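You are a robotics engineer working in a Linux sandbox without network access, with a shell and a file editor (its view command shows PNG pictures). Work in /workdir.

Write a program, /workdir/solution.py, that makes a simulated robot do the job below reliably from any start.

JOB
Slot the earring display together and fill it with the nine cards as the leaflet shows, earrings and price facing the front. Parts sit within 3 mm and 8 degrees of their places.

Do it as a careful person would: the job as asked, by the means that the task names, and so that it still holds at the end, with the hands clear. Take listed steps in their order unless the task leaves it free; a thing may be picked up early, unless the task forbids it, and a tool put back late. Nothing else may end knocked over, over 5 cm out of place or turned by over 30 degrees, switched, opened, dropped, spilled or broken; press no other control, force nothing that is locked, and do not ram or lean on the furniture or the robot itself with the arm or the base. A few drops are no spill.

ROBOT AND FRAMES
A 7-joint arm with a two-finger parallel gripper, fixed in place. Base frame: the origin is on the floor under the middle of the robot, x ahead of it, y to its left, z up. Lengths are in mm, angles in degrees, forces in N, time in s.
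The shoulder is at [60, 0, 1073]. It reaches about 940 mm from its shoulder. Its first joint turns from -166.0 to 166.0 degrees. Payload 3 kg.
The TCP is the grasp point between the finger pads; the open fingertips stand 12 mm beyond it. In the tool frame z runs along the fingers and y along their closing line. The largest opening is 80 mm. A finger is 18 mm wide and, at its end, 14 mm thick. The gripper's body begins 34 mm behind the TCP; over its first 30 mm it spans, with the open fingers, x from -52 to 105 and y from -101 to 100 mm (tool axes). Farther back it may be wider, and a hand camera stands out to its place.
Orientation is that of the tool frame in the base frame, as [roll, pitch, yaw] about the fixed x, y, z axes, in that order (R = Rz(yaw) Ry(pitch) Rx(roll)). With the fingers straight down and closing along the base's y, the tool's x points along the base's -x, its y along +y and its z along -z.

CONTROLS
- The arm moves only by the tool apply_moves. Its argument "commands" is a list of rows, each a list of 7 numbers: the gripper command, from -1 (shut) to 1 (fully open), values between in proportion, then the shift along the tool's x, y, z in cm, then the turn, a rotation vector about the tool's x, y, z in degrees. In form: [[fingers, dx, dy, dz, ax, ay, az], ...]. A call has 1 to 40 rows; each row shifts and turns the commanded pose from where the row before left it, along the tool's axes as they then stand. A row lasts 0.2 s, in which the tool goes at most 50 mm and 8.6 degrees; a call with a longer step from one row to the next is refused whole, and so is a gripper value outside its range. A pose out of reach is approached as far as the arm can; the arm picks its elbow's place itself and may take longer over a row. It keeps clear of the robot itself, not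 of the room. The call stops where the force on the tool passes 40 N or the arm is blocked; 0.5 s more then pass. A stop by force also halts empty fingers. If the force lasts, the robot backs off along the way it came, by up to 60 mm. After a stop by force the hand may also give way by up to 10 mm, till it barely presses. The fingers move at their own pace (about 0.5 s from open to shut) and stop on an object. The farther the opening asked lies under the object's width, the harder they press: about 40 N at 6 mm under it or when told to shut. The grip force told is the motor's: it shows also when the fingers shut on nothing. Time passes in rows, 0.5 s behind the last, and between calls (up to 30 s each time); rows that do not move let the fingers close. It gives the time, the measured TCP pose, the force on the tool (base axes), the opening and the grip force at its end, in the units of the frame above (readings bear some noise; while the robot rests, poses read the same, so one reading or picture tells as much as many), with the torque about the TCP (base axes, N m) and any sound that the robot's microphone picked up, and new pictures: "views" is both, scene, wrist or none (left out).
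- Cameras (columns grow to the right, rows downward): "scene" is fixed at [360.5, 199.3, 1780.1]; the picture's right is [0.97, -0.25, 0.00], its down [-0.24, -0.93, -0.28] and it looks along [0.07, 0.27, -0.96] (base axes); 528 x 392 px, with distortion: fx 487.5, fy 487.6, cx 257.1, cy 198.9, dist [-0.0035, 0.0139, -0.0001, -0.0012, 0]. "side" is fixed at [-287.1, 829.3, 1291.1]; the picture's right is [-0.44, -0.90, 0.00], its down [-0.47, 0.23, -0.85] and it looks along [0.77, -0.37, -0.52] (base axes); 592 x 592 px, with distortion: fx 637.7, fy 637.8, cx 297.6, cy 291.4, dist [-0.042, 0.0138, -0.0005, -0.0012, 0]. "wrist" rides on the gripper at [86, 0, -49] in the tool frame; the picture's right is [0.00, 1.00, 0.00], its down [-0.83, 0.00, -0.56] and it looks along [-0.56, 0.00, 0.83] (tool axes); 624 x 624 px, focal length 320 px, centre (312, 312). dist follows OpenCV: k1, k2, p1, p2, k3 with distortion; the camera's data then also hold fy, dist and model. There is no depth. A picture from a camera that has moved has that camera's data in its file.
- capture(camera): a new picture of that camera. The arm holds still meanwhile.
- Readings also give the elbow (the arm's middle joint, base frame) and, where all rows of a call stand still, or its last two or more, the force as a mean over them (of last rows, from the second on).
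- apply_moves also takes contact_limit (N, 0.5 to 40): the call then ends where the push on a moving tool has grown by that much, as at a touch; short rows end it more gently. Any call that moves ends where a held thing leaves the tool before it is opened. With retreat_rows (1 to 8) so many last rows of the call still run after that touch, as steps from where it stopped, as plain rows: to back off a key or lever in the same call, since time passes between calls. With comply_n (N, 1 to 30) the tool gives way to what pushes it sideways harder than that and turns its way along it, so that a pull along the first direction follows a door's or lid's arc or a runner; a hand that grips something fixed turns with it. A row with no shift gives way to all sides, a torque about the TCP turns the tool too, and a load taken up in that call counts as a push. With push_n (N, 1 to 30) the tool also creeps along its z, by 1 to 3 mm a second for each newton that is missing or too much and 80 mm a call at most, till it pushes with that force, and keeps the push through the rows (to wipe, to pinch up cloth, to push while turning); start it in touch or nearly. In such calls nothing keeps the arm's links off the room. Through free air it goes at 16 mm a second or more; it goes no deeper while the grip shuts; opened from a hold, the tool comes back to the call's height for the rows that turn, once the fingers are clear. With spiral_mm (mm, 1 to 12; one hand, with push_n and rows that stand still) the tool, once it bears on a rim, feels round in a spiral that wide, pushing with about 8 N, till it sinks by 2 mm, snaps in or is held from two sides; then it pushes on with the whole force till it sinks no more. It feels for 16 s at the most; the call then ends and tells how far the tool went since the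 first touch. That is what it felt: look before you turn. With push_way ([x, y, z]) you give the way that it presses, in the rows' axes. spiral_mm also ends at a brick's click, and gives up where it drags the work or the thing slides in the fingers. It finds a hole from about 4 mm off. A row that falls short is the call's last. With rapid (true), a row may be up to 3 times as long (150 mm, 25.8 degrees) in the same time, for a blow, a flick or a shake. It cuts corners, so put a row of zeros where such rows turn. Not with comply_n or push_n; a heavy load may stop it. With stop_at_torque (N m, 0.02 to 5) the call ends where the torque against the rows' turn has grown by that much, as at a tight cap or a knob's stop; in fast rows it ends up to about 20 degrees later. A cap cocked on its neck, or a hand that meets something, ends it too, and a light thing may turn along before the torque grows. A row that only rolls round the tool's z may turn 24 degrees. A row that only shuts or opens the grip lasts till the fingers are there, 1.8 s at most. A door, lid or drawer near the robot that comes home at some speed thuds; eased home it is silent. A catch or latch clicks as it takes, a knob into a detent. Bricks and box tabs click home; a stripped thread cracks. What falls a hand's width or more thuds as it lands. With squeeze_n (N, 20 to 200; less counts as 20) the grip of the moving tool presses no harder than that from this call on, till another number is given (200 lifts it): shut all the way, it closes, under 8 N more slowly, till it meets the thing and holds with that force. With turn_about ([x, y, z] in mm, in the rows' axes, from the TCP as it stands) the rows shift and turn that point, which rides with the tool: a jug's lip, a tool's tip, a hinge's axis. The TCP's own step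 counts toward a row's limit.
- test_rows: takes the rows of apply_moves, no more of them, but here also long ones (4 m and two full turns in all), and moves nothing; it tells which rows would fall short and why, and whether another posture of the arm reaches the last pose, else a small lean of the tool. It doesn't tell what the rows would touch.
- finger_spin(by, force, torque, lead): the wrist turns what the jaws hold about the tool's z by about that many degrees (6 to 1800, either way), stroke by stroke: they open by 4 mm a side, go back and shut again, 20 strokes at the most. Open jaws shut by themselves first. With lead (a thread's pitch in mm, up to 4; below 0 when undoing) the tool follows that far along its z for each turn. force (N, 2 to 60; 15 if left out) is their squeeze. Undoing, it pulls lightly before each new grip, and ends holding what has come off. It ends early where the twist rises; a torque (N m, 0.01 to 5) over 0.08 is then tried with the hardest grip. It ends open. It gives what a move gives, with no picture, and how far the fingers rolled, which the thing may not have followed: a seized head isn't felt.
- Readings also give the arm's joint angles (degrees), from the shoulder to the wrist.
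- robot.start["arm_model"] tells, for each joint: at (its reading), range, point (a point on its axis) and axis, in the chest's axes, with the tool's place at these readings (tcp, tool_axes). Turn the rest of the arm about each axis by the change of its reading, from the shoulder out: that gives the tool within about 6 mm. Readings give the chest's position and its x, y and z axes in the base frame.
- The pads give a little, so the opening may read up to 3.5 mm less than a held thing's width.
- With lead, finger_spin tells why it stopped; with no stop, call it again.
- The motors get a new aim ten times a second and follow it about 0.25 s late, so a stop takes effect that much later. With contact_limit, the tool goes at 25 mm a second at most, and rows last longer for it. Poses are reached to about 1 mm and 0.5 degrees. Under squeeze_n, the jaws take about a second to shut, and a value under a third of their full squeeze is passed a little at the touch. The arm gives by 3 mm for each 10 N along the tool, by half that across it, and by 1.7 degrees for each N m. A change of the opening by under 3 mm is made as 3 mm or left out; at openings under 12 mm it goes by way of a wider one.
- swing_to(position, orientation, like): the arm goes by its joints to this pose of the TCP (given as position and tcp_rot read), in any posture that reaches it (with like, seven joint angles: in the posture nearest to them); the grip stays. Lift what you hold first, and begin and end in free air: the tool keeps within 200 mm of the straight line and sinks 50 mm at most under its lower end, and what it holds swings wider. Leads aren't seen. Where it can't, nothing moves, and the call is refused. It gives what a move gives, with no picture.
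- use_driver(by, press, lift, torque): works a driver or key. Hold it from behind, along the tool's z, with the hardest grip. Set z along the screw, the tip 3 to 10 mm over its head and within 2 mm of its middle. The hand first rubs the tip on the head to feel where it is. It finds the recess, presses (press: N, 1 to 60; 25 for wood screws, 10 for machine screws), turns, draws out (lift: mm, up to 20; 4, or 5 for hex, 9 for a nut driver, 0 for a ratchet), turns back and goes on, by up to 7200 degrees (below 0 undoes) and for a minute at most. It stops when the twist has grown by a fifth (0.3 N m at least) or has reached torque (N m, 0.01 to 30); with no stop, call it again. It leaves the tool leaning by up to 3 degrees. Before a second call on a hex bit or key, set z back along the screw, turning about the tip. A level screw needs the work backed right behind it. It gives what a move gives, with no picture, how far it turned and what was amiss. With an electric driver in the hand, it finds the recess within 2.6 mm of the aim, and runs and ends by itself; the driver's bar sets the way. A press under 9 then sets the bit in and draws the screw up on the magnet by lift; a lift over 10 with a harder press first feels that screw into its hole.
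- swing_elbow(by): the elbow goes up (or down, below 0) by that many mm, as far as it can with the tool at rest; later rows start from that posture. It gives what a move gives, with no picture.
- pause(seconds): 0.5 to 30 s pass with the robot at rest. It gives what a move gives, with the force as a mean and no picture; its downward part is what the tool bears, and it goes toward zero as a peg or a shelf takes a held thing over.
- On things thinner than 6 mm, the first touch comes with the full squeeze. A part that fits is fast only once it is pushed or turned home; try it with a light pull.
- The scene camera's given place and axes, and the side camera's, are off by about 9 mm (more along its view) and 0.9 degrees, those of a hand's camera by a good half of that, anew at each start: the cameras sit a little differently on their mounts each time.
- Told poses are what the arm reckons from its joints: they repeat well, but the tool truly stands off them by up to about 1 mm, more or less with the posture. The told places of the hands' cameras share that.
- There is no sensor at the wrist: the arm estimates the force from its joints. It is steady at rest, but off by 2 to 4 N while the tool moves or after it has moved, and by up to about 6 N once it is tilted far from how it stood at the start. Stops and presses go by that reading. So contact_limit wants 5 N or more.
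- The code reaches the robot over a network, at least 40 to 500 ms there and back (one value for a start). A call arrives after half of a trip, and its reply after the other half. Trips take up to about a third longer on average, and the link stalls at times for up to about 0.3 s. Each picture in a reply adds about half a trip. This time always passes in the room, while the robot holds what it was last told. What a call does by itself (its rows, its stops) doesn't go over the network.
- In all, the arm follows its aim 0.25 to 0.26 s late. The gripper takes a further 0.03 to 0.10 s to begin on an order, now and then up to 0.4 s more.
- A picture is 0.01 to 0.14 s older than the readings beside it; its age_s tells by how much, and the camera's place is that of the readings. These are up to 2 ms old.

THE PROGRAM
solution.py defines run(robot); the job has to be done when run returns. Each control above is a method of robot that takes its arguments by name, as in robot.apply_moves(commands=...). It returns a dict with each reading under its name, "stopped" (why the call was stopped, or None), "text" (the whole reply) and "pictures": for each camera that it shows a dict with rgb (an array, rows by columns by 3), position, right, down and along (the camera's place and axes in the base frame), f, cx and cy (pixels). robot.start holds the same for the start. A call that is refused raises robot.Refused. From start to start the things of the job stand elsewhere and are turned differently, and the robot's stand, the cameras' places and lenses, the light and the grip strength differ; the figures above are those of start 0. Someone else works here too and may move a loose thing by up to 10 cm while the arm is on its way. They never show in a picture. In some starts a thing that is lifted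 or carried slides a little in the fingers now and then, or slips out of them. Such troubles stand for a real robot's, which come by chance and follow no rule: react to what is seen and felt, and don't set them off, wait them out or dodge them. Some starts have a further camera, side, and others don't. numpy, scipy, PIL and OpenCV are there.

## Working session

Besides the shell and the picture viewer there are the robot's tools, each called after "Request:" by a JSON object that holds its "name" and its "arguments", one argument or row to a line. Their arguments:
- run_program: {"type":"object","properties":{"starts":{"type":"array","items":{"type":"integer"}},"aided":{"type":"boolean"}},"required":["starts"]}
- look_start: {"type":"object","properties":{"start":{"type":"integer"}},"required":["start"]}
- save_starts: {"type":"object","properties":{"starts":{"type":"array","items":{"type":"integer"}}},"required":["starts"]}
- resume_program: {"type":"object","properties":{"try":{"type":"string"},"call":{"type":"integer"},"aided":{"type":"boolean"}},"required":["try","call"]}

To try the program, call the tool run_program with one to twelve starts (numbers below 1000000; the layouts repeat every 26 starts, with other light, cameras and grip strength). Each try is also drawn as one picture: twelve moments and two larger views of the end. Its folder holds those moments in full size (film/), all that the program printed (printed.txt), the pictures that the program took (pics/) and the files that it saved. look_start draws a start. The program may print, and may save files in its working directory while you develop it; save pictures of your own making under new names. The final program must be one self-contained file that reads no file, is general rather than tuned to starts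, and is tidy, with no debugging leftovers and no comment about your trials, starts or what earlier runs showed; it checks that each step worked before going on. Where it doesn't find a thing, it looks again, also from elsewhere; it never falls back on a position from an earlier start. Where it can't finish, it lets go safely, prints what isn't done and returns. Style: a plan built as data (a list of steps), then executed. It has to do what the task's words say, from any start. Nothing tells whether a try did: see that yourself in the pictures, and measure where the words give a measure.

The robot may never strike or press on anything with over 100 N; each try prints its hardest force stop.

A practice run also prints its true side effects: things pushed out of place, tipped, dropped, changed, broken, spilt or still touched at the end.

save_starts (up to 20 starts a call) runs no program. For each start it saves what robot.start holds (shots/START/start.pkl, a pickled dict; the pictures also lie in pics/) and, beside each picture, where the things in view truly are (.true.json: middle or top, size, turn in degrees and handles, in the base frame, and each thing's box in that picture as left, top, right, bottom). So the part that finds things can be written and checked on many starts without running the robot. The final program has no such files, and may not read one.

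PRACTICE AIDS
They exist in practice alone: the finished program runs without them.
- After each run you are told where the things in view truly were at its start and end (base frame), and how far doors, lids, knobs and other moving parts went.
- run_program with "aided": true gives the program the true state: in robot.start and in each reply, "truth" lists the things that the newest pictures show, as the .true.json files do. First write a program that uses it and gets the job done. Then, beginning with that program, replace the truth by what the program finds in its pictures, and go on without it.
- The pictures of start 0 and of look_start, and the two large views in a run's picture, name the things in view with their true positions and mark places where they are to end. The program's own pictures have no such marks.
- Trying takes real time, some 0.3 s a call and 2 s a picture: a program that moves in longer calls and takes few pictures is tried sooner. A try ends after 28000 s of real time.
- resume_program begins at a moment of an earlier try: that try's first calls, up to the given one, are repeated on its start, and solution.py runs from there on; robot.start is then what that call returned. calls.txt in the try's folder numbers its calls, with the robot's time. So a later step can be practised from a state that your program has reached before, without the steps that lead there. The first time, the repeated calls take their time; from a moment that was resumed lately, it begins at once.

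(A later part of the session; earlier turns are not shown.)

```bash
cd /workdir && wc -l src/* dev/*.py && cat src/a_geom.py
```

```text
  264 src/a_geom.py
  284 src/b_vision.py
   99 src/c_arm.py
  320 src/d_job.py
   38 dev/base0.py
   24 dev/c1.py
   14 dev/c2.py
   21 dev/c3.py
   19 dev/c4.py
   24 dev/c5.py
   21 dev/c6.py
    7 dev/c7.py
   15 dev/c8.py
   51 dev/common.py
   94 dev/ef.py
   25 dev/explore.py
   30 dev/hooks.py
  517 dev/lib.py
   16 dev/m1.py
   16 dev/m2.py
   11 dev/m3.py
   27 dev/m4.py
   23 dev/m5.py
   13 dev/mont.py
   31 dev/plan_all.py
   12 dev/r1.py
    5 dev/r2.py
   12 dev/t1.py
   10 dev/v.py
 2043 total
"""Slots the earring display together and fills it with the nine cards.

Every part is found by fitting its outline to pictures of the hand camera. It is measured again
in the fingers over its place, set in by feel, and checked in a picture before the next step.
Poses are 4 x 4 matrices. The tray's frame has its origin under the middle of the display's
base, x to the display's right, y to its back and z up. Lengths are in mm, angles in degrees.
"""
from dataclasses import dataclass
from itertools import islice, product

import cv2
import numpy as np
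from numpy.linalg import inv, norm
from scipy.signal import fftconvolve
from scipy.spatial.transform import Rotation


# ---------------------------------------------------------------- poses

def pose(rotation=np.eye(3), place=(0, 0, 0)):
    T = np.eye(4)
    T[:3, :3], T[:3, 3] = rotation, place
    return T


def shift(x=0.0, y=0.0, z=0.0):
    return pose(place=(x, y, z))


def spin(x=0.0, y=0.0, z=0.0):
    return pose(Rotation.from_rotvec([x, y, z], degrees=True).as_matrix())


def twist(six):
    return shift(*six[:3]) @ spin(*six[3:6])


def rotvec(T):
    return Rotation.from_matrix(T[:3, :3]).as_rotvec(degrees=True)


def apply(T, points):
    return np.asarray(points, float) @ T[:3, :3].T + T[:3, 3]


def heading(vector):
    return np.degrees(np.arctan2(vector[1], vector[0]))


def wrap(angle):
    return (angle + 180) % 360 - 180


def between(a, b):
    return np.degrees(np.arccos(np.clip(np.dot(a, b) / norm(a) / norm(b), -1, 1)))


def span(reach, step):
    """Evenly spaced values from -reach to reach, 0 among them."""
    return np.arange(-round(reach / step), round(reach / step) + 1) * step


def grid(*axes):
    return np.stack(np.meshgrid(*axes, indexing="ij"), -1).reshape(-1, len(axes)).astype(float)


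def box(x, y, z):
    """Two opposite corners; a single number stands for that much to either side."""
    return np.array([sorted(a) if np.ndim(a) else (-a, a) for a in (x, y, z)], float).T


def clearance(T, boxes, solids):
    """At least how far the boxes at the pose T are from the solids, each a pose with boxes."""
    frames = inv(T) @ np.array([S for S, parts in solids for _ in parts])
    theirs = np.concatenate([parts for _, parts in solids])
    sides = frames[:, :3, :3].transpose(0, 2, 1)
    middles = frames[:, :3, 3] + np.einsum("mi,mij->mj", theirs.mean(1), sides)
    own = np.broadcast_to(np.eye(3), sides.shape)
    slant = np.cross(own[:, :, None], sides[:, None]).reshape(-1, 9, 3)
    axes = np.concatenate([own, sides, slant], 1)
    axes /= np.maximum(norm(axes, axis=2, keepdims=True), 1e-6)
    apart = np.abs(axes @ boxes.mean(1).T - axes @ middles[:, :, None])
    apart -= np.abs(axes) @ (boxes[:, 1] - boxes[:, 0]).T / 2
    apart -= np.abs(axes @ frames[:, :3, :3]) @ (theirs[:, 1] - theirs[:, 0])[:, :, None] / 2
    return apart.max(1).min()


# ---------------------------------------------------------------- the kit

class Shape:
    """A kind of part, with its origin in the middle of its foot, x along it and -y its front.

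    edges:  (end, end, normal of one face, normal of the other)
    boxes:  its bulk, for what it hides and what the hand must keep off
    spots:  (point, normal) where its colour shows
    holder: the box of the rack it is delivered in
    """

    def __init__(self, name, colour, edges, boxes, spots, width, holder=None, convex=True):
        self.name, self.colour, self.width = name, colour, width
        self.holder, self.convex = holder, convex
        self.slack = 9 if name == 'rail' else 15
        self.edges, self.boxes = np.array(edges, float), np.array(boxes)
        self.spots = np.array(spots, float)
        self.corners = np.unique(self.edges[:, :2].reshape(-1, 3), axis=0)
        self.middle = (self.corners.min(0) + self.corners.max(0)) / 2
        self.radius = norm(self.corners - self.middle, axis=1).max()

    def samples(self, step):
        """Points along the edges, with their direction and the normals of both faces."""
        rows = []
        for a, b, n1, n2 in self.edges:
            length = norm(b - a)
            count = max(1, round(length / step))
            rows += [(a + (b - a) * (i + 0.5) / count, (b - a) / length, n1, n2)
                     for i in range(count)]
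        return np.array(rows).transpose(1, 0, 2)


def prism(profile, thickness):
    """Edges of a board whose outline runs anticlockwise in x and z."""
    p = np.array(profile, float)
    along = np.roll(p, -1, 0) - p
    out = np.c_[along[:, 1], 0 * along[:, 0], -along[:, 0]] / norm(along, axis=1)[:, None]
    h, edges = thickness / 2, []
    for i, (x, z) in enumerate(p):
        x2, z2 = p[i] + along[i]
        edges += [((x, s * h, z), (x2, s * h, z2), out[i], (0, s, 0)) for s in (-1, 1)]
        edges.append(((x, -h, z), (x, h, z), out[i - 1], out[i]))
    return edges


def board(length, thickness, height):
    x = length / 2
    return prism([(-x, 0), (x, 0), (x, height), (-x, height)], thickness)


def slot(x, y, z, dx, dy):
    p = [(x + i * dx / 2, y + j * dy / 2, z) for i, j in ((-1, -1), (1, -1), (1, 1), (-1, 1))]
    return [(p[i - 1], p[i], (0, 0, 1), (0, 0, 1)) for i in range(4)]


def lathe(profile, facets, axis=(0, 0)):
    """Edges of a round thing whose outline (radius, z) runs from its foot to its top."""
    def at(k, r, z):
        a = 2 * np.pi * k / facets
        return np.array([r * np.cos(a), r * np.sin(a), z])

    steps = np.diff(profile, axis=0)
    out = [(0, -1)] + [np.array([dz, -dr]) / np.hypot(dr, dz) for dr, dz in steps] + [(0, 1)]
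    edges = []
    for k, (i, p) in product(range(facets), enumerate(profile)):
        edges.append((at(k, *p), at(k + 1, *p), at(k + 0.5, *out[i]), at(k + 0.5, *out[i + 1])))
        if i:
            edges.append((at(k, *profile[i - 1]), at(k, *p),
                          at(k - 0.5, *out[i]), at(k + 0.5, *out[i])))
    return [(a + (*axis, 0), b + (*axis, 0), n1, n2) for a, b, n1, n2 in edges]


def face_spots(points, thickness):
    return [((x, s * thickness / 2, z), (0, s, 0)) for x, z in points for s in (-1, 1)]


def top_spots(points, z):
    return [((x, y, z), (0, 0, 1)) for x, y in points]


BASE = Shape(
    "base", "wood",
    board(250, 170, 14) + slot(-90, 15, 13, 6.9, 91.4) + slot(90, 15, 13, 6.9, 91.4)
    + slot(0, -68, 13, 111.4, 4.9)
    + [e for x in (-102, 102) for e in lathe([(3, 14), (3, 23.5)], 12, (x, -66))],
    [box(125, 85, (0, 14))],
    top_spots(product((-115, -40, 40, 115), (-50, 75)), 14), 170)
SIDE = Shape(
    "side", "brown",
    prism([(-45, 0), (45, 0), (45, 10), (60, 10)]
          + [(x + dx, z + dz) for x, z in ((38, 92), (-2, 62), (-42, 32))
             for dx, dz in ((22, 0), (12.7, 0), (11.3, -6), (-11.3, -6), (-12.7, 0), (-18, 0))]
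          + [(-60, 10), (-45, 10)], 6),
    [box(45, 3, (0, 26)), box(60, 3, (10, 26)), box((-20, 60), 3, (10, 56)),
     box((20, 60), 3, (10, 86))]
    + [box(x, 3, (z - 8, z)) for x, z in (((-60, -53.5), 32), ((-30.5, -20), 32),
                                          ((-20, -13.5), 62), ((9.5, 20), 62),
                                          ((20, 26.5), 92), ((49.5, 60), 92))],
    face_spots([(-52, 19), (-30, 19), (-12, 49), (10, 49), (0, 25), (28, 79), (52, 79), (52, 50),
                (52, 22)], 6) + top_spots([(38, 0)], 86)
    + [((60, 0, z), (1, 0, 0)) for z in (25, 50, 75)],
    6, holder=box(62, 10, (0, 10)), convex=False)
RAIL = Shape(
    "rail", "wood",
    board(230, 22, 20) + [e for x in (-70, 0, 70) for e in slot(x, 0, 19, 52.8, 2.0)],
    [box(115, 11, (0, 20))],
    top_spots(product((-108, -70, -35, 35, 70, 108), (-6, 6)), 20)
    + face_spots([(x, 11) for x in (-105, -35, 35, 105)], 22), 22)
CONE = Shape(
    "cone", "brown", lathe([(12.5, 0), (12.5, 13), (3.5, 48), (1.2, 50)], 24),
    [box(10.5, 10.5, (0, 18)), box(7.5, 7.5, (18, 34)), box(4, 4, (34, 50))],
    [((r * c, r * s, z), (c, s, 0.1)) for r, z in ((8, 7), (7, 20), (3, 36))
     for c, s in ((1, 0), (0, 1), (-1, 0), (0, -1))], 25)
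PLAQUE = Shape(
    "plaque", "purple", board(109.6, 3.6, 33.8), [box(55, 2, (0, 34))],
    face_spots([(x, 30) for x in (-50, -25, 0, 25, 50)], 4)
    + top_spots([(x, 0) for x in (-45, -25, 25, 45)], 34), 4, holder=box(60, 8, (0, 10)))
CARDS = {colour: Shape(
    colour + " card", colour, board(52, 1.6, 72),
    [box(26, 0.8, (0, 72)), box((-21, -4), (-5.5, -1), (22, 52)), box((4, 21), (-5.5, -1), (22, 52))],
    face_spots([(-22, 68), (0, 69), (22, 68), (-22, 54), (22, 54), (0, 52), (0, 20)], 1.6)
    + [((26 * s, 0, z), (s, 0, 0)) for z in (20, 40, 60) for s in (-1, 1)],
    1.6, holder=box(38, 8, (0, 12)), convex=False) for colour in ("pink", "teal", "black")}

# Hue, saturation and value ranges. A hue range may pass through 0.
COLOURS = {
    "mat": ((195, 260), (0.08, 0.60), (0.10, 0.85)),
    "wood": ((27, 75), (0.12, 0.75), (0.28, 1.0)),
    "brown": ((355, 33), (0.42, 1.0), (0.10, 1.0)),
    "pink": ((300, 355), (0.14, 0.80), (0.25, 1.0)),
    "teal": ((155, 200), (0.28, 1.0), (0.12, 1.0)),
    "purple": ((255, 320), (0.25, 1.0), (0.10, 1.0)),
    "black": ((0, 360), (0.0, 0.45), (0.0, 0.36)),
}


def colour_mask(rgb, colour):
    h, s, v = cv2.split(cv2.cvtColor(cv2.GaussianBlur(rgb.astype(np.float32) / 255, (0, 0), 0.8),
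                                     cv2.COLOR_RGB2HSV))
    (h0, h1), (s0, s1), (v0, v1) = COLOURS[colour]
    hue = (h >= h0) & (h <= h1) if h0 < h1 else (h >= h0) | (h <= h1)
    return hue & (s >= s0) & (s <= s1) & (v >= v0) & (v <= v1 + 0.01)


def finger_boxes(gap):
    g = gap / 2
    return np.array([box(x, (s * (g + y0), s * (g + y1)), z) for s in (-1, 1)
                     for x, y0, y1, z in ((9.3, 0, 14.3, (-5.5, 12)), (10, 7, 20, (-14, -5.5)),
                                          (10.5, 10, 27, (-34, -14)))])


HAND_BOXES = np.array([
    box(24, 101, (-50, -34)), box(32, 101, (-140, -50)), box((-53, 0), 26, (-90, -45)),
    box((78, 97), 14, (-80, -45)), box((78, 107), 14, (-80, -56)), box((0, 90), 8, (-100, -64)),
    box(50, 55, (-260, -95))])


@dataclass(eq=False)
class Thing:
    """A part at a pose, with the pose of the rack it stands in."""
    shape: Shape
    T: np.ndarray
    racked: bool = False
    quality: float = 0.0
    surprise: float = 0.0

    @property
    def middle(self):
        return apply(self.T, self.shape.middle)

    @property
    def corners(self):
        return apply(self.T, self.shape.corners)

    @property
    def solid(self):
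        return self.T, self.shape.boxes
```

```bash
cd /workdir && cat src/b_vision.py
```

```text
# ---------------------------------------------------------------- seeing

def told_camera(picture):
    u, _, vt = np.linalg.svd(np.array([picture[k] for k in ("right", "down", "along")]).T)
    return pose(u @ vt, picture["position"])


def blocked(eye, points, solids, margin):
    """Which points have one of the solids, grown by margin, in their line of sight."""
    hit = np.zeros(len(points), bool)
    for T, boxes in solids:
        back = inv(T)
        start = apply(back, eye)
        ray = apply(back, points) - start
        ray = np.where(np.abs(ray) < 1e-9, 1e-9, ray)[:, None]
        a, b = (boxes[:, 0] - margin - start) / ray, (boxes[:, 1] + margin - start) / ray
        near, far = np.minimum(a, b).max(2), np.maximum(a, b).min(2)
        hit |= ((near < far) & (near < 1) & (far > 0)).any(1)
    return hit


class Shot:
    """A picture of the hand camera; mount corrects the camera's told place."""

    def __init__(self, picture, tool, gap, mount):
        self.rgb, self.f = picture["rgb"], picture["f"]
        self.centre = np.array([picture["cx"], picture["cy"]]) - 0.5
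        self.size = np.array(self.rgb.shape[1::-1])
        self.told, self.tool, self.mount = told_camera(picture), tool, mount
        self.fingers = (tool, finger_boxes(gap))
        self.soft = cv2.GaussianBlur(self.rgb.astype(np.float32), (0, 0), 0.7)
        self.cache = {}

    @property
    def camera(self):
        return self.told @ self.mount

    def project(self, points, camera=None):
        camera = self.camera if camera is None else camera
        q = (points - camera[:3, 3]) @ camera[:3, :3]
        return q[..., :2] / np.maximum(q[..., 2:], 1.0) * self.f + self.centre

    def inside(self, pixels, border=4):
        return ((pixels > border) & (pixels < self.size - 1 - border)).all(-1)

    def lookup(self, image, pixels, *layer):
        x, y = np.moveaxis(np.clip(np.rint(pixels), 0, self.size - 1).astype(int), -1, 0)
        return image[(*layer, y, x)]

    def mask(self, colour):
        if colour not in self.cache:
            self.cache[colour] = colour_mask(self.rgb, colour)
        return self.cache[colour]

    def edge_maps(self):
        """For eight directions: how strong an edge runs that way near each pixel (0 to 1)."""
        if "edges" not in self.cache:
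            image = np.log(cv2.GaussianBlur(self.soft, (0, 0), 0.6) + 25)
            gx, gy = (cv2.Sobel(image, cv2.CV_32F, *d) / 4 for d in ((1, 0), (0, 1)))
            xx, yy, xy = (gx * gx).sum(2), (gy * gy).sum(2), (gx * gy).sum(2)
            strength, way = np.sqrt(xx + yy), np.arctan2(2 * xy, xx - yy) / 2 + np.pi / 2
            strength = np.clip((strength - 0.04) / 0.2, 0, 1)
            maps = [strength * np.clip(np.cos(2 * (way - k * np.pi / 8)) * 2.5 - 1.3, 0, 1)
                    for k in range(8)]
            self.cache["edges"] = np.array([cv2.GaussianBlur(
                cv2.dilate(m.astype(np.float32), np.ones((3, 3))), (0, 0), 1.0) for m in maps])
        return self.cache["edges"]

    def facing(self, points, n1, n2):
        """Which edge points show, by their faces, and which of them lie on the outline."""
        sight = self.camera[:3, 3] - points
        sight /= norm(sight, axis=-1, keepdims=True)
        a, b = (sight * n1).sum(-1), (sight * n2).sum(-1)
        outline, bend = (a > 0) != (b > 0), (n1 * n2).sum(-1)
        return outline | (np.minimum(a, b) > 0.08) & ((bend < 0.4) | (bend > 0.9999)), outline

    def open_to_view(self, thing, points, others):
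        eye = self.camera[:3, 3]
        rack = [(thing.T, thing.shape.holder[None])] if thing.racked else []
        seen = self.inside(self.project(points))
        seen &= ~blocked(eye, points, [self.fingers] + others + rack, 1.2)
        return seen if thing.shape.convex else seen & ~blocked(eye, points, [thing.solid], -0.75)

    def match(self, thing, others, reach):
        """Looks across the thing's edges for the picture's own, up to reach pixels away.

        Gives the edge points in the thing's frame, the pixels found, the directions across,
        which were found, and which lie on the outline.
        """
        shape = thing.shape
        local, along, n1, n2 = shape.samples(np.clip(shape.radius / 25, 1.5, 3.0))
        R = thing.T[:3, :3].T
        points = apply(thing.T, local)
        shown, outline = self.facing(points, n1 @ R, n2 @ R)
        shown[shown] = self.open_to_view(thing, points[shown], others)
        local, points, along = local[shown], points[shown], along[shown] @ R
        if not len(local):
            return local, np.zeros((0, 2)), np.zeros((0, 2)), shown[shown], shown[shown]
        pixels = self.project(points)
        way = self.project(points + 0.1 * along) - pixels
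        way /= norm(way, axis=1, keepdims=True) + 1e-9
        across = way[:, ::-1] * (-1, 1)
        t = span(reach + 1, 0.5)
        line = pixels[:, None] + t[:, None] * across[:, None]
        profile = sum(cv2.remap(self.soft, (line + k * way[:, None]).astype(np.float32), None,
                                cv2.INTER_LINEAR, borderMode=cv2.BORDER_REPLICATE)
                      for k in (-1, 0, 1)) / 3
        slope, t = norm(profile[:, 2:] - profile[:, :-2], axis=2), t[2:-2]
        a, b, c = slope[:, :-2], slope[:, 1:-1], slope[:, 2:]
        peaks = np.where((b >= a) & (b >= c), np.sqrt(b) * np.exp(-(t / reach) ** 2 * 0.7), 0)
        i, k = np.arange(len(b)), peaks.argmax(1)
        a, b, c = a[i, k], b[i, k], c[i, k]
        found = (peaks[i, k] > 0) & (b > 5)
        offset = t[k] + 0.25 * (a - c) / np.minimum(a - 2 * b + c, -1e-6)
        return local, pixels + np.where(found, offset, 0)[:, None] * across, across, found, \
            outline[shown]


def solve(residuals, start, sigmas, softness):
    """Robust least squares for parameters that lie within about sigmas of zero."""
    x, sigmas = np.array(start, float), np.asarray(sigmas, float)
    for _ in range(4):
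        r = residuals(x)
        J = np.array([(residuals(x + 0.01 * e) - r) / 0.01 for e in np.eye(len(x))]).T
        w = 1 / (1 + (r / softness) ** 2) / (4 * softness ** 2)
        x -= np.linalg.solve(J.T @ (J * w[:, None]) + np.diag(sigmas ** -2),
                             J.T @ (w * r) + x / sigmas ** 2)
    return x


def fit(thing, shots, others, sigmas, pivot, reaches=(5, 4, 2.5, 2), firsts=None, mount_sigmas=()):
    """The thing, moved so that its edges meet those in the shots, and rated.

    It shifts along and turns about the pivot's axes, each by about sigmas. firsts holds, for
    each shot, where to look for the edges at first. With mount_sigmas the correction of the
    camera's mount is fitted too and left in the shots.
    """
    rest, mount = inv(pivot) @ thing.T, shots[0].mount
    x = np.zeros(6 + len(mount_sigmas))
    result = Thing(thing.shape, thing.T, thing.racked)
    for reach in reaches:
        matches = [shot.match(guess, others, reach)
                   for shot, guess in zip(shots, firsts or [result] * len(shots))]

        def residuals(x):
            T = pivot @ twist(x) @ rest
            fix = mount @ twist(x[6:]) if len(x) > 6 else mount
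            return np.concatenate([
                ((shot.project(apply(T, local), shot.told @ fix) - pixels) * across).sum(1)[found]
                for shot, (local, pixels, across, found, _) in zip(shots, matches)])

        for softness in (30, 5, 1) if firsts else (max(0.45, reach / 4),):
            x = solve(residuals, x, [*sigmas, *mount_sigmas], softness)
        result.T, firsts = pivot @ twist(x) @ rest, None
        for shot in shots if len(x) > 6 else ():
            shot.mount = mount @ twist(x[6:])
    result.quality, result.surprise = rate(result, shots, others), norm(x[:6] / sigmas)
    return result


def locate(thing, shots, others, sigmas, pivot=None, starts=24):
    """The best of many fits that start from poses scattered by sigmas about the thing's."""
    pivot = thing.T if pivot is None else pivot
    scatter = np.random.default_rng(0).normal(size=(starts, 6)) * sigmas
    guesses = [Thing(thing.shape, pivot @ twist(six * size) @ inv(pivot) @ thing.T, thing.racked)
               for six, size in zip(scatter, np.linspace(0, 1.3, starts))]
    return max((fit(thing, shots, others, sigmas, pivot, firsts=[guess] * len(shots))
                for guess in guesses), key=lambda t: t.quality - 0.015 * t.surprise)


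def rate(thing, shots, others):
    """0 to 1: how much of its outline and of its colour the shots show where it should be."""
    hits, colours = [], []
    for shot in shots:
        local, pixels, across, found, outline = shot.match(thing, others, 2.5)
        near = np.abs(((shot.project(apply(thing.T, local)) - pixels) * across).sum(1)) < 1.2
        layer = np.rint(np.arctan2(across[:, 0], -across[:, 1]) / (np.pi / 8)).astype(int) % 8
        strong = np.clip(shot.lookup(shot.edge_maps(), pixels, layer) * 3, 0, 1)
        hits += list((found * near * strong)[outline])
        points = apply(thing.T, thing.shape.spots[:, 0])
        sight = shot.camera[:3, 3] - points
        shown = (sight * (thing.shape.spots[:, 1] @ thing.T[:3, :3].T)).sum(1) > \
            0.15 * norm(sight, axis=1)
        shown &= shot.open_to_view(thing, points, others)
        colours += list(shot.lookup(shot.mask(thing.shape.colour), shot.project(points))[shown])
    if len(hits) < 12:
        return 0.0
    return float(np.mean(hits) * min(1, (sum(colours) + 0.5) / (0.8 * len(colours) + 0.5)))


def rank(shape, shots, turns, places, racked=False, keep=400):
    """The best of all poses that a turn and a place make, as (score, pose), best first."""
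    samples = shape.samples(max(6.0, shape.radius / 8))
    local, along, n1, n2 = samples[:, samples[0, :, 2] > shape.holder[1, 2] + 1] if racked \
        else samples

    def colour_share(shot, turn, places):
        points = places[:, None] + apply(turn, shape.spots[:, 0])
        sight, pixels = shot.camera[:3, 3] - points, shot.project(points)
        shown = (sight * apply(turn, shape.spots[:, 1])).sum(2) > 0.1 * norm(sight, axis=2)
        shown &= shot.inside(pixels)
        return (shot.lookup(shot.mask(shape.colour), pixels) & shown).sum(1) / \
            np.maximum(shown.sum(1), 2.5)

    def edge_share(shot, turn, places):
        points = places[:, None] + apply(turn, local)
        shown, _ = shot.facing(points, apply(turn, n1), apply(turn, n2))
        row, column = np.nonzero(shown)
        pixels = shot.project(points[shown])
        way = shot.project(points[shown] + 0.5 * apply(turn, along)[column]) - pixels
        layer = np.rint(np.arctan2(way[:, 1], way[:, 0]) / (np.pi / 8)).astype(int) % 8
        edge = shot.lookup(shot.edge_maps(), pixels, layer) * shot.inside(pixels)
        return np.bincount(row, edge, len(places)) / np.maximum(shown.sum(1), 1)

    places = places[np.any([s.inside(s.project(places), -40) for s in shots], 0)]
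    best = []
    for turn in turns:
        colour = np.array([colour_share(shot, turn, places) for shot in shots])
        likely = np.flatnonzero(colour.mean(0) > 0.55)
        for part in np.array_split(likely, len(likely) // 1000 + 1):
            score = np.mean([edge_share(shot, turn, places[part]) * (0.5 + 0.5 * share[part])
                             for shot, share in zip(shots, colour)], 0)
            best += [(score[i], shift(*places[part[i]]) @ turn) for i in np.argsort(-score)[:keep]]
    return sorted(best, key=lambda b: -b[0])


def distinct(ranked, shape, apart):
    """Those poses of a ranking that lie farther than apart from all better ones."""
    marks = np.full((1, 2, 3), np.inf)
    for _, T in ranked[:5000]:
        mark = apply(T, [shape.middle, shape.middle + (0, 0, 20)])
        if norm(mark - marks, axis=2).max(1).min() > apart:
            marks = np.concatenate([marks, mark[None]])
            yield T


TRAY_X, TRAY_Y = (-392, 392), (-130, 112)
TABLE_DROP = 9


def find_tray(picture):
    """Roughly the tray's frame and how well it fits, from a fixed camera's picture.

    The tray shows as a blue mat with the pale base in its middle and its front to the robot.
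    """
    step, camera = 6.0, told_camera(picture)
    masks = [colour_mask(picture["rgb"], c).astype(np.float32) for c in ("mat", "wood")]
    xs = span(1100, step)
    offsets = grid(span(450, step), span(450, step))
    side = len(span(450, step))

    def seen_from_above(z):
        q = apply(inv(camera), grid(xs, xs, [z]))
        flat = q[:, :2] / np.maximum(q[:, 2:], 1)
        r2 = np.minimum((flat ** 2).sum(1, keepdims=True), 1)
        k = picture.get("dist", (0, 0))
        pixels = flat * (1 + k[0] * r2 + k[1] * r2 ** 2) * picture["f"] \
            + (picture["cx"], picture["cy"])
        pixels = pixels.reshape(len(xs), len(xs), 2).astype(np.float32)
        return [cv2.remap(m, pixels, None, cv2.INTER_LINEAR) for m in masks]

    def best_at(z, yaws):
        mat, wood = seen_from_above(z)
        results = []
        for yaw in yaws:
            u, v = (offsets @ spin(z=yaw)[:2, :2]).T.reshape(2, side, side)
            out = np.maximum(np.abs(u) - TRAY_X[1], np.maximum(TRAY_Y[0] - v, v - TRAY_Y[1])) + 5
            base = (np.abs(u) < 125) & (np.abs(v) < 85)
            on_mat = 1.0 * (out < 0) - 2.5 * base - 2.0 * ((out > 0) & (out < 40))
            on_wood = 1.0 * base - 1.0 * ((np.abs(u) < 150) & (out < 0) & ~base)
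            score = fftconvolve(mat, on_mat[::-1, ::-1], "same") \
                + fftconvolve(wood, on_wood[::-1, ::-1], "same")
            i, j = np.unravel_index(score.argmax(), score.shape)
            T = shift(xs[i], xs[j], z) @ spin(z=yaw)
            if T[:2, 1] @ T[:2, 3] > 0:
                results.append((score[i, j] / (out < 0).sum(), yaw, T))
        return max(results, key=lambda r: r[0], default=(0, 0, np.eye(4)))

    _, yaw, _ = max((best_at(z, range(0, 360, 6)) for z in (650, 800)), key=lambda r: r[0])
    score, _, T = max((best_at(z, yaw + span(4.5, 1.5)) for z in range(550, 951, 20)),
                      key=lambda r: r[0])
    return T, score
```

```bash
cd /workdir && cat src/c_arm.py && cat dev/hooks.py && cat lg.sh build.sh
```

```text
# ---------------------------------------------------------------- moving

WRIST_MIDDLE, WRIST_RANGE = -45.0, 160.0
SHOULDER, ARM_LENGTH, HAND_LENGTH, WRIST_OFFSET = np.array([60, 0, 1073]), 716.0, 207.0, 88.0


def hand(x, y, z, yaw=0.0, pitch=0.0):
    """A pose of the tool, fingers down. At yaw 0 they close along x and the camera looks to +y.

    A positive pitch raises the camera's side of the hand.
    """
    return shift(x, y, z) @ spin(z=yaw + 90) @ spin(y=180) @ spin(y=pitch)


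def spare_reach(tool):
    """How much farther the arm could stretch with the tool at this pose."""
    x, y, z = apply(inv(tool), SHOULDER)
    return ARM_LENGTH - np.hypot(z + HAND_LENGTH, np.hypot(x, y) - WRIST_OFFSET)


def backed_off(tool, by):
    """The tool, drawn that far upward along the faces of its pads."""
    up = tool[2, :3] * (1, 0, 1)
    return tool @ shift(*by * up / norm(up))


class Arm:
    def __init__(self, robot):
        self.robot, self.mount = robot, np.eye(4)
        self.opening = min(robot.start["finger_gap"], 80.0)
        self.read(robot.start)

    def read(self, reply):
        rotation = Rotation.from_euler("xyz", reply["tcp_rot"], degrees=True).as_matrix()
        self.T = pose(rotation, reply["position"])
        self.gap, self.joints = reply["finger_gap"], reply["joint angles"]
        self.stopped = reply["stopped"]

    def wrist_at(self, tool):
        """How far from its middle the last joint would about be with the tool at this pose."""
        return wrap(self.joints[6] - WRIST_MIDDLE + heading(tool[:3, 3]) - heading(self.T[:3, 3])
                    - heading(tool[:3, 1]) + heading(self.T[:3, 1]))

    def path(self, goals, step=40.0, eased=True):
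        """The poses, a row apart, on straight ways through the goals; the wrist never winds up."""
        path = [self.T]
        for goal in goals:
            start = path[-1]
            yaw = self.wrist_at(start) - self.wrist_at(goal) \
                + wrap(heading(goal[:3, 3]) - heading(start[:3, 3]))
            lean = rotvec(inv(start) @ spin(z=-yaw) @ goal)
            way = goal[:3, 3] - start[:3, 3]
            size = max(norm(way) / step, (abs(yaw) + norm(lean)) / 8.0)
            count = max(1, int(np.ceil(size * (1.3 if eased else 1))))
            for t in np.arange(1, count + 1) / count:
                t -= 0.3 * eased * np.sin(2 * np.pi * t) / (2 * np.pi)
                rotation = (spin(z=yaw * t) @ start @ spin(*lean * t))[:3, :3]
                path.append(pose(rotation, start[:3, 3] + way * t))
        return path

    def follow(self, path, **options):
        steps = [inv(a) @ b for a, b in zip(path, path[1:])]
        rows = [[self.opening / 40 - 1, *map(float, s[:3, 3] / 10), *map(float, rotvec(s))]
                for s in steps]
        for first in range(0, len(rows), 40):
            self.read(self.robot.apply_moves(commands=rows[first:first + 40], **options))
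            if self.stopped:
                return False
        miss = inv(path[-1]) @ self.T
        return norm(miss[:3, 3]) < 6 and norm(rotvec(miss)) < 3

    def move(self, *goals, step=40.0):
        """Goes through the poses in free air; tells whether it got to the last."""
        return self.follow(self.path(goals, step))

    def feel(self, goal, limit=7.0, step=5.0):
        """Goes slowly to the pose; tells whether it got there without a touch."""
        return self.follow(self.path([goal], step, eased=False), contact_limit=limit)

    def settle(self, goal, tip, within=0.3, tries=5):
        """Nudges the tool until its point tip is over that point's place in the goal."""
        for _ in range(tries):
            miss = apply(goal, tip) - apply(self.T, tip)
            lean = rotvec(goal @ inv(self.T))
            if norm(miss[:2]) < within and abs(miss[2]) < 1 and np.abs(lean).max() < 0.45:
                return
            lean = np.where(np.abs(lean) > 0.25, lean, 0)
            about = shift(*apply(self.T, tip))
            self.move(shift(*0.75 * miss) @ about @ spin(*0.75 * lean) @ inv(about) @ self.T)

    def grip(self, opening):
        self.opening = opening
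        self.follow([self.T, self.T])

    def shot(self):
        picture = self.robot.capture(camera="wrist")["pictures"]["wrist"]
        return Shot(picture, self.T, self.gap, self.mount)


# ======== development hooks
import pickle as _pk, time as _time
_n=[0]; _log=open('log.txt','a'); _job=[None]; _t0=_time.time()
def _fmt(a):
    if isinstance(a,(np.ndarray,tuple,list)) and len(a) and not isinstance(a[0],str): return '('+' '.join('%.1f'%v for v in np.ravel(a))+')'
    if isinstance(a,(float,np.floating)): return '%.2f'%a
    return str(a)
def note(*a):
    print('[s%d c%d]'%(_n[0],_calls[0]),*map(_fmt,a),file=_log,flush=True)
_calls=[0]
_shot=Arm.shot
def _save_shot(self):
    s=_shot(self); _n[0]+=1; _calls[0]+=1; s.n=_n[0]; j=_job[0]
    state=dict(tray=j.tray,loose=[(t.shape.name,t.T,t.racked) for t in j.loose],placed={k:(t.shape.name,t.T) for k,t in j.placed.items()},held=j.held and (j.held.shape.name,j.held.T))
    _pk.dump(dict(pic=dict(rgb=s.rgb,f=s.f,cx=312.,cy=312.,position=s.told[:3,3],right=s.told[:3,0],down=s.told[:3,1],along=s.told[:3,2]),tool=s.tool,gap=self.gap,mount=self.mount,state=state),open(f's{_n[0]:03d}.pkl','wb'))
    return s
Arm.shot=_save_shot
_read=Arm.read
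def _log_read(self,reply):
    _read(self,reply); _calls[0]+=1; self.reply=reply
    t=reply.get('text','')
    if (reply['stopped'] and 'as much as was asked' not in t) or 'sound' in t or 'hear' in t: note('   reply:',reply['stopped'],[x for x in t.split(' | ') if 'sound' in x or 'hear' in x],'gap',self.gap,'F',np.array(reply['wrist_force']))
    open('replies.txt','a').write('c%d %s\n'%(_calls[0],t.replace('\n',' | ')))
Arm.read=_log_read
_init=Job.__init__
def _keep(self,robot):
    _job[0]=self; _init(self,robot)
Job.__init__=_keep
#!/bin/sh
grep -v found /workdir/runs/$1/log.txt | cut -d']' -f2 | paste -sd' ' | sed 's/ == /\n/g' | cut -c1-${2:-420}
#!/bin/sh
cd /workdir && cat src/a_geom.py src/b_vision.py src/c_arm.py src/d_job.py dev/hooks.py $@ > solution.py && python3 -m py_compile solution.py
```

```bash
cd /workdir && cat src/d_job.py
```

```text
# ---------------------------------------------------------------- the plan

@dataclass
class Step:
    """A part goes into its support, to the seat in the support's frame, sliding in by depth."""
    name: str
    shape: Shape
    support: str
    seat: np.ndarray
    depth: float


ROWS = {"front": ("pink", "teal", "black"), "middle": ("teal", "black", "pink"),
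        "top": ("black", "pink", "teal")}
PLAN = [
    Step("left side", SIDE, "base", shift(-90, 15, 4) @ spin(z=90), 10),
    Step("right side", SIDE, "base", shift(90, 15, 4) @ spin(z=90), 10),
    Step("front rail", RAIL, "base", shift(0, -27, 25), 11),
    Step("middle rail", RAIL, "base", shift(0, 13, 55), 11),
    Step("top rail", RAIL, "base", shift(0, 53, 85), 11),
    Step("left cone", CONE, "base", shift(-102, -66, 14), 11),
    Step("right cone", CONE, "base", shift(102, -66, 14), 11),
    Step("plaque", PLAQUE, "base", shift(0, -68, 4), 10),
] + [Step(f"{colour} card of the {row} row", card, f"{row} rail",
          shift(70 * (colours.index(colour) - 1), 0, 10), 10)
     for row, colours in ROWS.items() for colour, card in CARDS.items()]

BASE_VIEWS = [hand(0, -15, 120), hand(0, 20, 105, 0, 20), hand(20, 0, 140, 90),
              hand(10, 0, 105, 90, 25), hand(0, 10, 150, 170)]
LEFT_VIEWS = [hand(-290, -20, 230), hand(-340, -40, 200, -30)]
RIGHT_VIEWS = [hand(250, -30, 220), hand(200, -70, 170, -20)]
HOLDS = {SIDE: [(30, 68), (44, 78)], RAIL: [(0, 10), (-35, 10), (35, 10)],
         PLAQUE: [(0, 34), (-30, 34), (30, 34)],
         **{c: [(0, 67), (-20, 66), (20, 66)] for c in CARDS.values()}}
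RESTING = {SIDE: (2, 2, 0.4, 1, 0.1, 0.5), RAIL: (3, 3, 0.4, 0.3, 0.2, 2),
           CONE: (3, 3, 0.4, 0.2, 0.2, 0.01), PLAQUE: (2, 2, 0.4, 2, 0.1, 0.5),
           **{c: (1.5, 1.5, 0.4, 2.5, 0.1, 0.5) for c in CARDS.values()}}


class Mishap(Exception):
    """A step went wrong in a way that a new look may mend."""


# ---------------------------------------------------------------- the job

class Job:
    def __init__(self, robot):
        self.robot, self.arm = robot, Arm(robot)
        self.tray, self.fixtures = np.eye(4), []
        self.loose, self.placed = [], {}
        self.held = None

    # What stands where

    def solids(self, but=None):
        return [t.solid for t in (*self.loose, *self.placed.values()) if t is not but] \
            + self.fixtures

    def hiders(self, but=None):
        held = [(self.arm.T @ self.held.T, self.held.shape.boxes)] if self.held else []
        return [t.solid for t in (*self.loose, *self.placed.values()) if t is not but] + held

    def find_base(self):
        arm = self.arm
        tray, score = find_tray(self.robot.start["pictures"]["scene"])
        home = shift(*arm.T[:2, 3] * (360 / norm(arm.T[:2, 3]) - 1), 30) @ arm.T
        for aside in (45, -45):
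            if score < 0.35:
                arm.move(spin(z=aside) @ home)
                picture = self.robot.capture(camera="scene")["pictures"]["scene"]
                tray, score = max((tray, score), find_tray(picture), key=lambda r: r[1])

        def base_in(shot, near, reach, height, turn):
            turns = [spin(z=heading(near[:3, 0]) + a) for a in span(turn, 1.5)]
            places = apply(near, grid(span(reach, 3), span(reach, 3), span(height, height / 8)))
            fits = [fit(Thing(BASE, T), [shot], [], (10, 10, 10, 1.5, 1.5, 3), T, (8, 6, 4, 2))
                    for T in islice(distinct(rank(BASE, [shot], turns, places), BASE, 4), 3)]
            return max(fits, key=lambda t: t.quality, default=Thing(BASE, near))

        arm.move(tray @ hand(0, -20, 270))
        shots = [arm.shot()]
        firsts = [base_in(shots[0], tray, 45, 56, 4.5)]
        tray = shift(*firsts[0].T[:3, 3]) @ spin(z=heading(firsts[0].T[:3, 0]))
        for view in BASE_VIEWS:
            arm.move(tray @ view)
            shots.append(arm.shot())
            firsts.append(base_in(shots[-1], tray, 24, 24, 1.5))
        base = fit(Thing(BASE, tray), shots, [], (10, 10, 10, 1, 1, 3), tray, (2.5, 3, 2, 2),
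                   firsts, mount_sigmas=(5, 5, 5, 0.6, 0.6, 0.6))
        arm.mount = shots[0].mount
        note("base", base.T[:3, 3], rotvec(base.T), base.quality, arm.mount[:3, 3])
        self.placed["base"] = base
        self.tray = shift(*base.T[:3, 3]) @ spin(z=heading(base.T[:3, 0]))
        self.fixtures = [
            (self.tray, np.array([box(TRAY_X, TRAY_Y, (-50, 0)),
                                  box(900, (-155, 600), (-50, -TABLE_DROP))])),
            (self.tray @ shift(0, 144, 0) @ spin(x=-30), box(218, (0, 20), (-12, 420))[None])]

    def stances(self, shape):
        level = pose(self.tray[:3, :3])
        places = apply(self.tray, grid(span(480, 2.5), span(160, 2.5), [0]))
        if shape is RAIL:
            return [level @ spin(z=a) for a in span(16, 2)], places
        if shape is SIDE:
            return [level, level @ spin(z=180)], places
        return [level @ spin(x=3 if shape in CARDS.values() else 0)], places

    def discover(self, shape, shots):
        wanted = sum(step.shape is shape and step.name not in self.placed for step in PLAN)
        racked = shape.holder is not None
        ranked = rank(shape, shots, *self.stances(shape), racked)
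        while sum(t.shape is shape for t in self.loose) < wanted:
            free = (T for T in distinct(ranked, shape, 10)
                    if clearance(T, shape.boxes, self.solids()) > -2)
            fits = [locate(Thing(shape, T, racked), shots, self.hiders(), RESTING[shape],
                           starts=8) for T in islice(free, 4)]
            best = max(fits, key=lambda t: t.quality, default=None)
            if not best or best.quality < 0.5:
                return False
            self.loose.append(best)
            note("found", shape.name, apply(inv(self.tray), best.T[:3, 3]), best.quality)
            if racked:
                self.fixtures.append((best.T, shape.holder[None]))
        return True

    def survey(self, shapes, views):
        for view in views:
            self.travel(self.tray @ view)
            shot = self.arm.shot()
            if all([self.discover(shape, [shot]) for shape in shapes]):
                return

    # Getting about

    def room(self, tool, opening, but=None):
        return clearance(tool, np.concatenate([HAND_BOXES, finger_boxes(opening)]),
                         self.solids(but))

    def travel(self, goal):
        """Goes to the goal, no higher than what is in the way asks for."""
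        arm = self.arm

        def room(tool):
            held = self.held
            return min(self.room(tool, arm.gap),
                       clearance(tool @ held.T, held.shape.boxes, self.solids()) if held else 99)

        low = max(arm.T[2, 3], goal[2, 3])
        for height in low + np.arange(0, 300, 10):
            way = [shift(z=height - T[2, 3]) @ T for T in (arm.T, goal)]
            path = arm.path(way, 20.0, eased=False)
            if min(room(T) for T in path if T[2, 3] > height - 0.1) > 10:
                break
        if not arm.move(*way, goal):
            raise Mishap(f"the arm did not get there ({arm.stopped or 'out of reach'})")

    def possible(self, options, opening, but=None):
        """Those (cost, tool) that are in reach and have room on the way down, cheapest first."""
        result = []
        for cost, tool in options:
            wrist = abs(self.arm.wrist_at(tool))
            spare = min(spare_reach(backed_off(tool, by)) for by in (0, 50))
            if wrist < WRIST_RANGE and spare > 0 and self.room(tool, opening, but) > 0.5:
                room = min(self.room(backed_off(tool, by), opening, but) for by in (0, 12, 25, 50))
                cost += 2 * max(0, 5 - room) + max(0, wrist - 110) / 10 + 60 / (spare + 6)
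                result += [(cost, tool)] * int(room > 0.5)
        return sorted(result, key=lambda r: r[0])

    # The stages of a step

    def grasps(self, part):
        if part.shape is CONE:
            foot = shift(*part.T[:3, 3]) @ pose(self.tray[:3, :3])
            options = [(abs(yaw) / 90 + abs(pitch) / 10, foot @ hand(0, 0, 18, yaw, pitch))
                       for yaw in span(180, 15) for pitch in span(30, 10)]
        else:
            options = [(bool(i) + 3 * (yaw < 0) + abs(pitch) / 10, 
                        part.T @ hand(x, 0, z, yaw, pitch) @ shift(z=-6))
                       for i, (x, z) in enumerate(HOLDS[part.shape])
                       for yaw in (90, -90) for pitch in span(55, 5)]
        options = [o for o in options if clearance(o[1], HAND_BOXES, [part.solid]) > 1.5]
        return self.possible(options, part.shape.width + part.shape.slack, part)

    def seatings(self, step, held):
        """The tool's poses that bring a part, held at that pose, to its seat."""
        seat = self.placed[step.support].T @ step.seat
        turns = {CONE: span(180, 15), RAIL: (0, 180)}.get(step.shape, (0,))
        wish = self.tray[:3, 0] if step.shape is RAIL else -self.tray[:3, 1]
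        tools = [seat @ spin(z=a) @ inv(held) for a in turns]
        return self.possible([(between(T[:3, 0], wish) / 30 * (len(turns) > 1), T) for T in tools],
                             step.shape.width + step.shape.slack)

    def choose(self, step):
        """The part for a step and the grasp that suits both taking and seating it."""
        options = []
        for part in (t for t in self.loose if t.shape is step.shape):
            behind = apply(inv(self.tray), part.middle)[1] / 10
            for cost, grasp in self.grasps(part)[:12]:
                options += [(cost + more + behind, part, grasp)
                            for more, _ in self.seatings(step, inv(grasp) @ part.T)[:1]]
        if not options:
            raise Mishap(f"no {step.shape.name} can be taken")
        return min(options, key=lambda o: o[0])[1:]

    def view_of(self, shape, grasp):
        """A pose over a grasp from which the part shows well; thin parts are seen from aside."""
        aside = grasp[:3, 1] * -np.sign(grasp[:3, 1] @ (self.tray[:3, 1] + self.tray[:3, 0] / 2))
        return shift(*aside * (50 if shape.width < 10 else 0)) @ shift(z=50) @ grasp

    def pick(self, step):
        arm, shape = self.arm, step.shape
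        opening = shape.width + shape.slack
        part, grasp = self.choose(step)
        grasp = inv(part.T) @ grasp
        note("grasp", grasp[:3, 3], between(grasp[:3, 2], (0, 0, -1)))
        arm.opening = opening
        self.travel(self.view_of(shape, part.T @ grasp))
        seen = locate(part, [arm.shot()], self.hiders(part), RESTING[shape])
        note("look", apply(inv(self.tray), seen.T[:3, 3]), rotvec(inv(self.tray) @ seen.T), seen.quality)
        if seen.quality < 0.45:
            raise Mishap(f"the {shape.name} is not where it was")
        part.T = seen.T
        grasp = part.T @ grasp
        top = apply(inv(grasp), part.corners)[:, 2].min()
        arm.move(backed_off(grasp, 50), backed_off(grasp, 20 - top))
        arm.settle(backed_off(grasp, 20 - top), np.zeros(3), 0.6)
        if not arm.feel(grasp):
            arm.move(backed_off(arm.T, 50))
            raise Mishap("the fingers met something")
        arm.grip(0)
        note("grip", arm.gap, (inv(grasp) @ arm.T)[:3, 3])
        if not -4 < arm.gap - shape.width < 2:
            arm.grip(opening)
            arm.move(backed_off(arm.T, 50))
            raise Mishap(f"the fingers missed the {shape.name}")
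        self.loose.remove(part)
        self.held = Thing(shape, squared(inv(arm.T) @ part.T, shape))
        if not arm.move(backed_off(arm.T, 25), step=10):
            raise Mishap(f"the {shape.name} did not lift")

    def look_in_hand(self, shot):
        held, tool = self.held, self.arm.T
        sigmas = (0.2, 0.5, 0.2, 0.5, 0.1, 0.5) if held.shape.width < 2 else (1.5, 0.5, 1.5, 0.5, 2, 0.5)
        seen = locate(Thing(held.shape, tool @ held.T), [shot], [], sigmas, tool)
        change = inv(tool) @ seen.T @ inv(held.T)
        note("in hand", apply(change, held.T[:3, 3]) - held.T[:3, 3], rotvec(change), seen.quality)
        held.T = inv(tool) @ seen.T

    def place(self, step):
        arm, held, support = self.arm, self.held, self.placed[step.support]
        opening = step.shape.width + step.shape.slack
        options = self.seatings(step, held.T)
        if not options:
            raise Mishap("the hand has no room at the place")
        tool = options[0][1]
        seat = inv(support.T) @ tool @ held.T
        self.travel(shift(z=step.depth + 12) @ tool)
        shot = arm.shot()
        self.look_in_hand(shot)
        seen = fit(support, [shot], self.hiders(support), (1.5, 1.5, 0.7, 0.2, 0.2, 0.4), support.T)
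        note("support", (inv(support.T) @ seen.T)[:3, 3], rotvec(inv(support.T) @ seen.T), seen.quality)
        target = seen.T @ seat
        tool = target @ inv(held.T)
        for dx, dy in ((0, 0), (1.5, 0), (-1.5, 0), (0, 1.2), (0, -1.2), (3, 0), (-3, 0)):
            aim = target @ shift(dx, dy, 0) @ inv(held.T)
            arm.settle(shift(z=step.depth + 4) @ aim, held.T[:3, 3])
            free = arm.feel(shift(z=-3) @ aim, 12.0, step=2.0)
            off = (inv(target) @ arm.T @ held.T)
            note("in", (dx, dy), free, off[:3, 3], rotvec(off))
            if off[2, 3] < 4:
                break
            arm.move(shift(z=step.depth + 4 - off[2, 3]) @ arm.T, step=10)
        else:
            raise Mishap(f"the {step.shape.name} does not go in")
        arm.grip(opening)
        part, self.held = Thing(step.shape, target), None
        top = apply(inv(arm.T), part.corners)[:, 2].min()
        arm.move(backed_off(arm.T, 22 - top), step=15)
        self.placed[step.name] = part
        self.travel(self.view_of(step.shape, tool))
        seen = locate(part, [arm.shot()], self.hiders(part), (1, 1, 1.5, 3 if step.shape.width < 5 else 1, 0.5, 0.5))
        off = inv(target) @ seen.T
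        note("check", off[:3, 3], rotvec(off), seen.quality)
        if seen.quality > 0.6 and step.shape is not CONE:
            part.T = seen.T


def squared(T, shape):
    """A part's pose in the tool frame, once the pads have centred it and turned it flat."""
    if shape is CONE:
        axis = T[:3, 2]
        turn = np.cross(axis, axis * (1, 0, 1))
    else:
        turn = np.cross(T[:3, 1], (0, np.sign(T[1, 1]), 0))
    T = spin(*np.degrees(turn)) @ T
    return shift(y=-T[1, 3]) @ T


def run(robot):
    job = Job(robot)
    job.find_base()
    job.survey([SIDE, RAIL], LEFT_VIEWS)
    job.survey([*CARDS.values(), PLAQUE, CONE], RIGHT_VIEWS)
    for step in PLAN:
        note("==", step.name)
        try:
            if step is PLAN[8]:
                job.loose = []
                job.fixtures = job.fixtures[:5]
                job.survey([*CARDS.values()], RIGHT_VIEWS)
            job.pick(step)
            job.place(step)
        except Mishap as why:
            print(f"{step.name}: {why}")
            job.arm.shot()
            return
    job.travel(job.tray @ hand(0, -120, 230, 0, -15))
    job.arm.shot()
```

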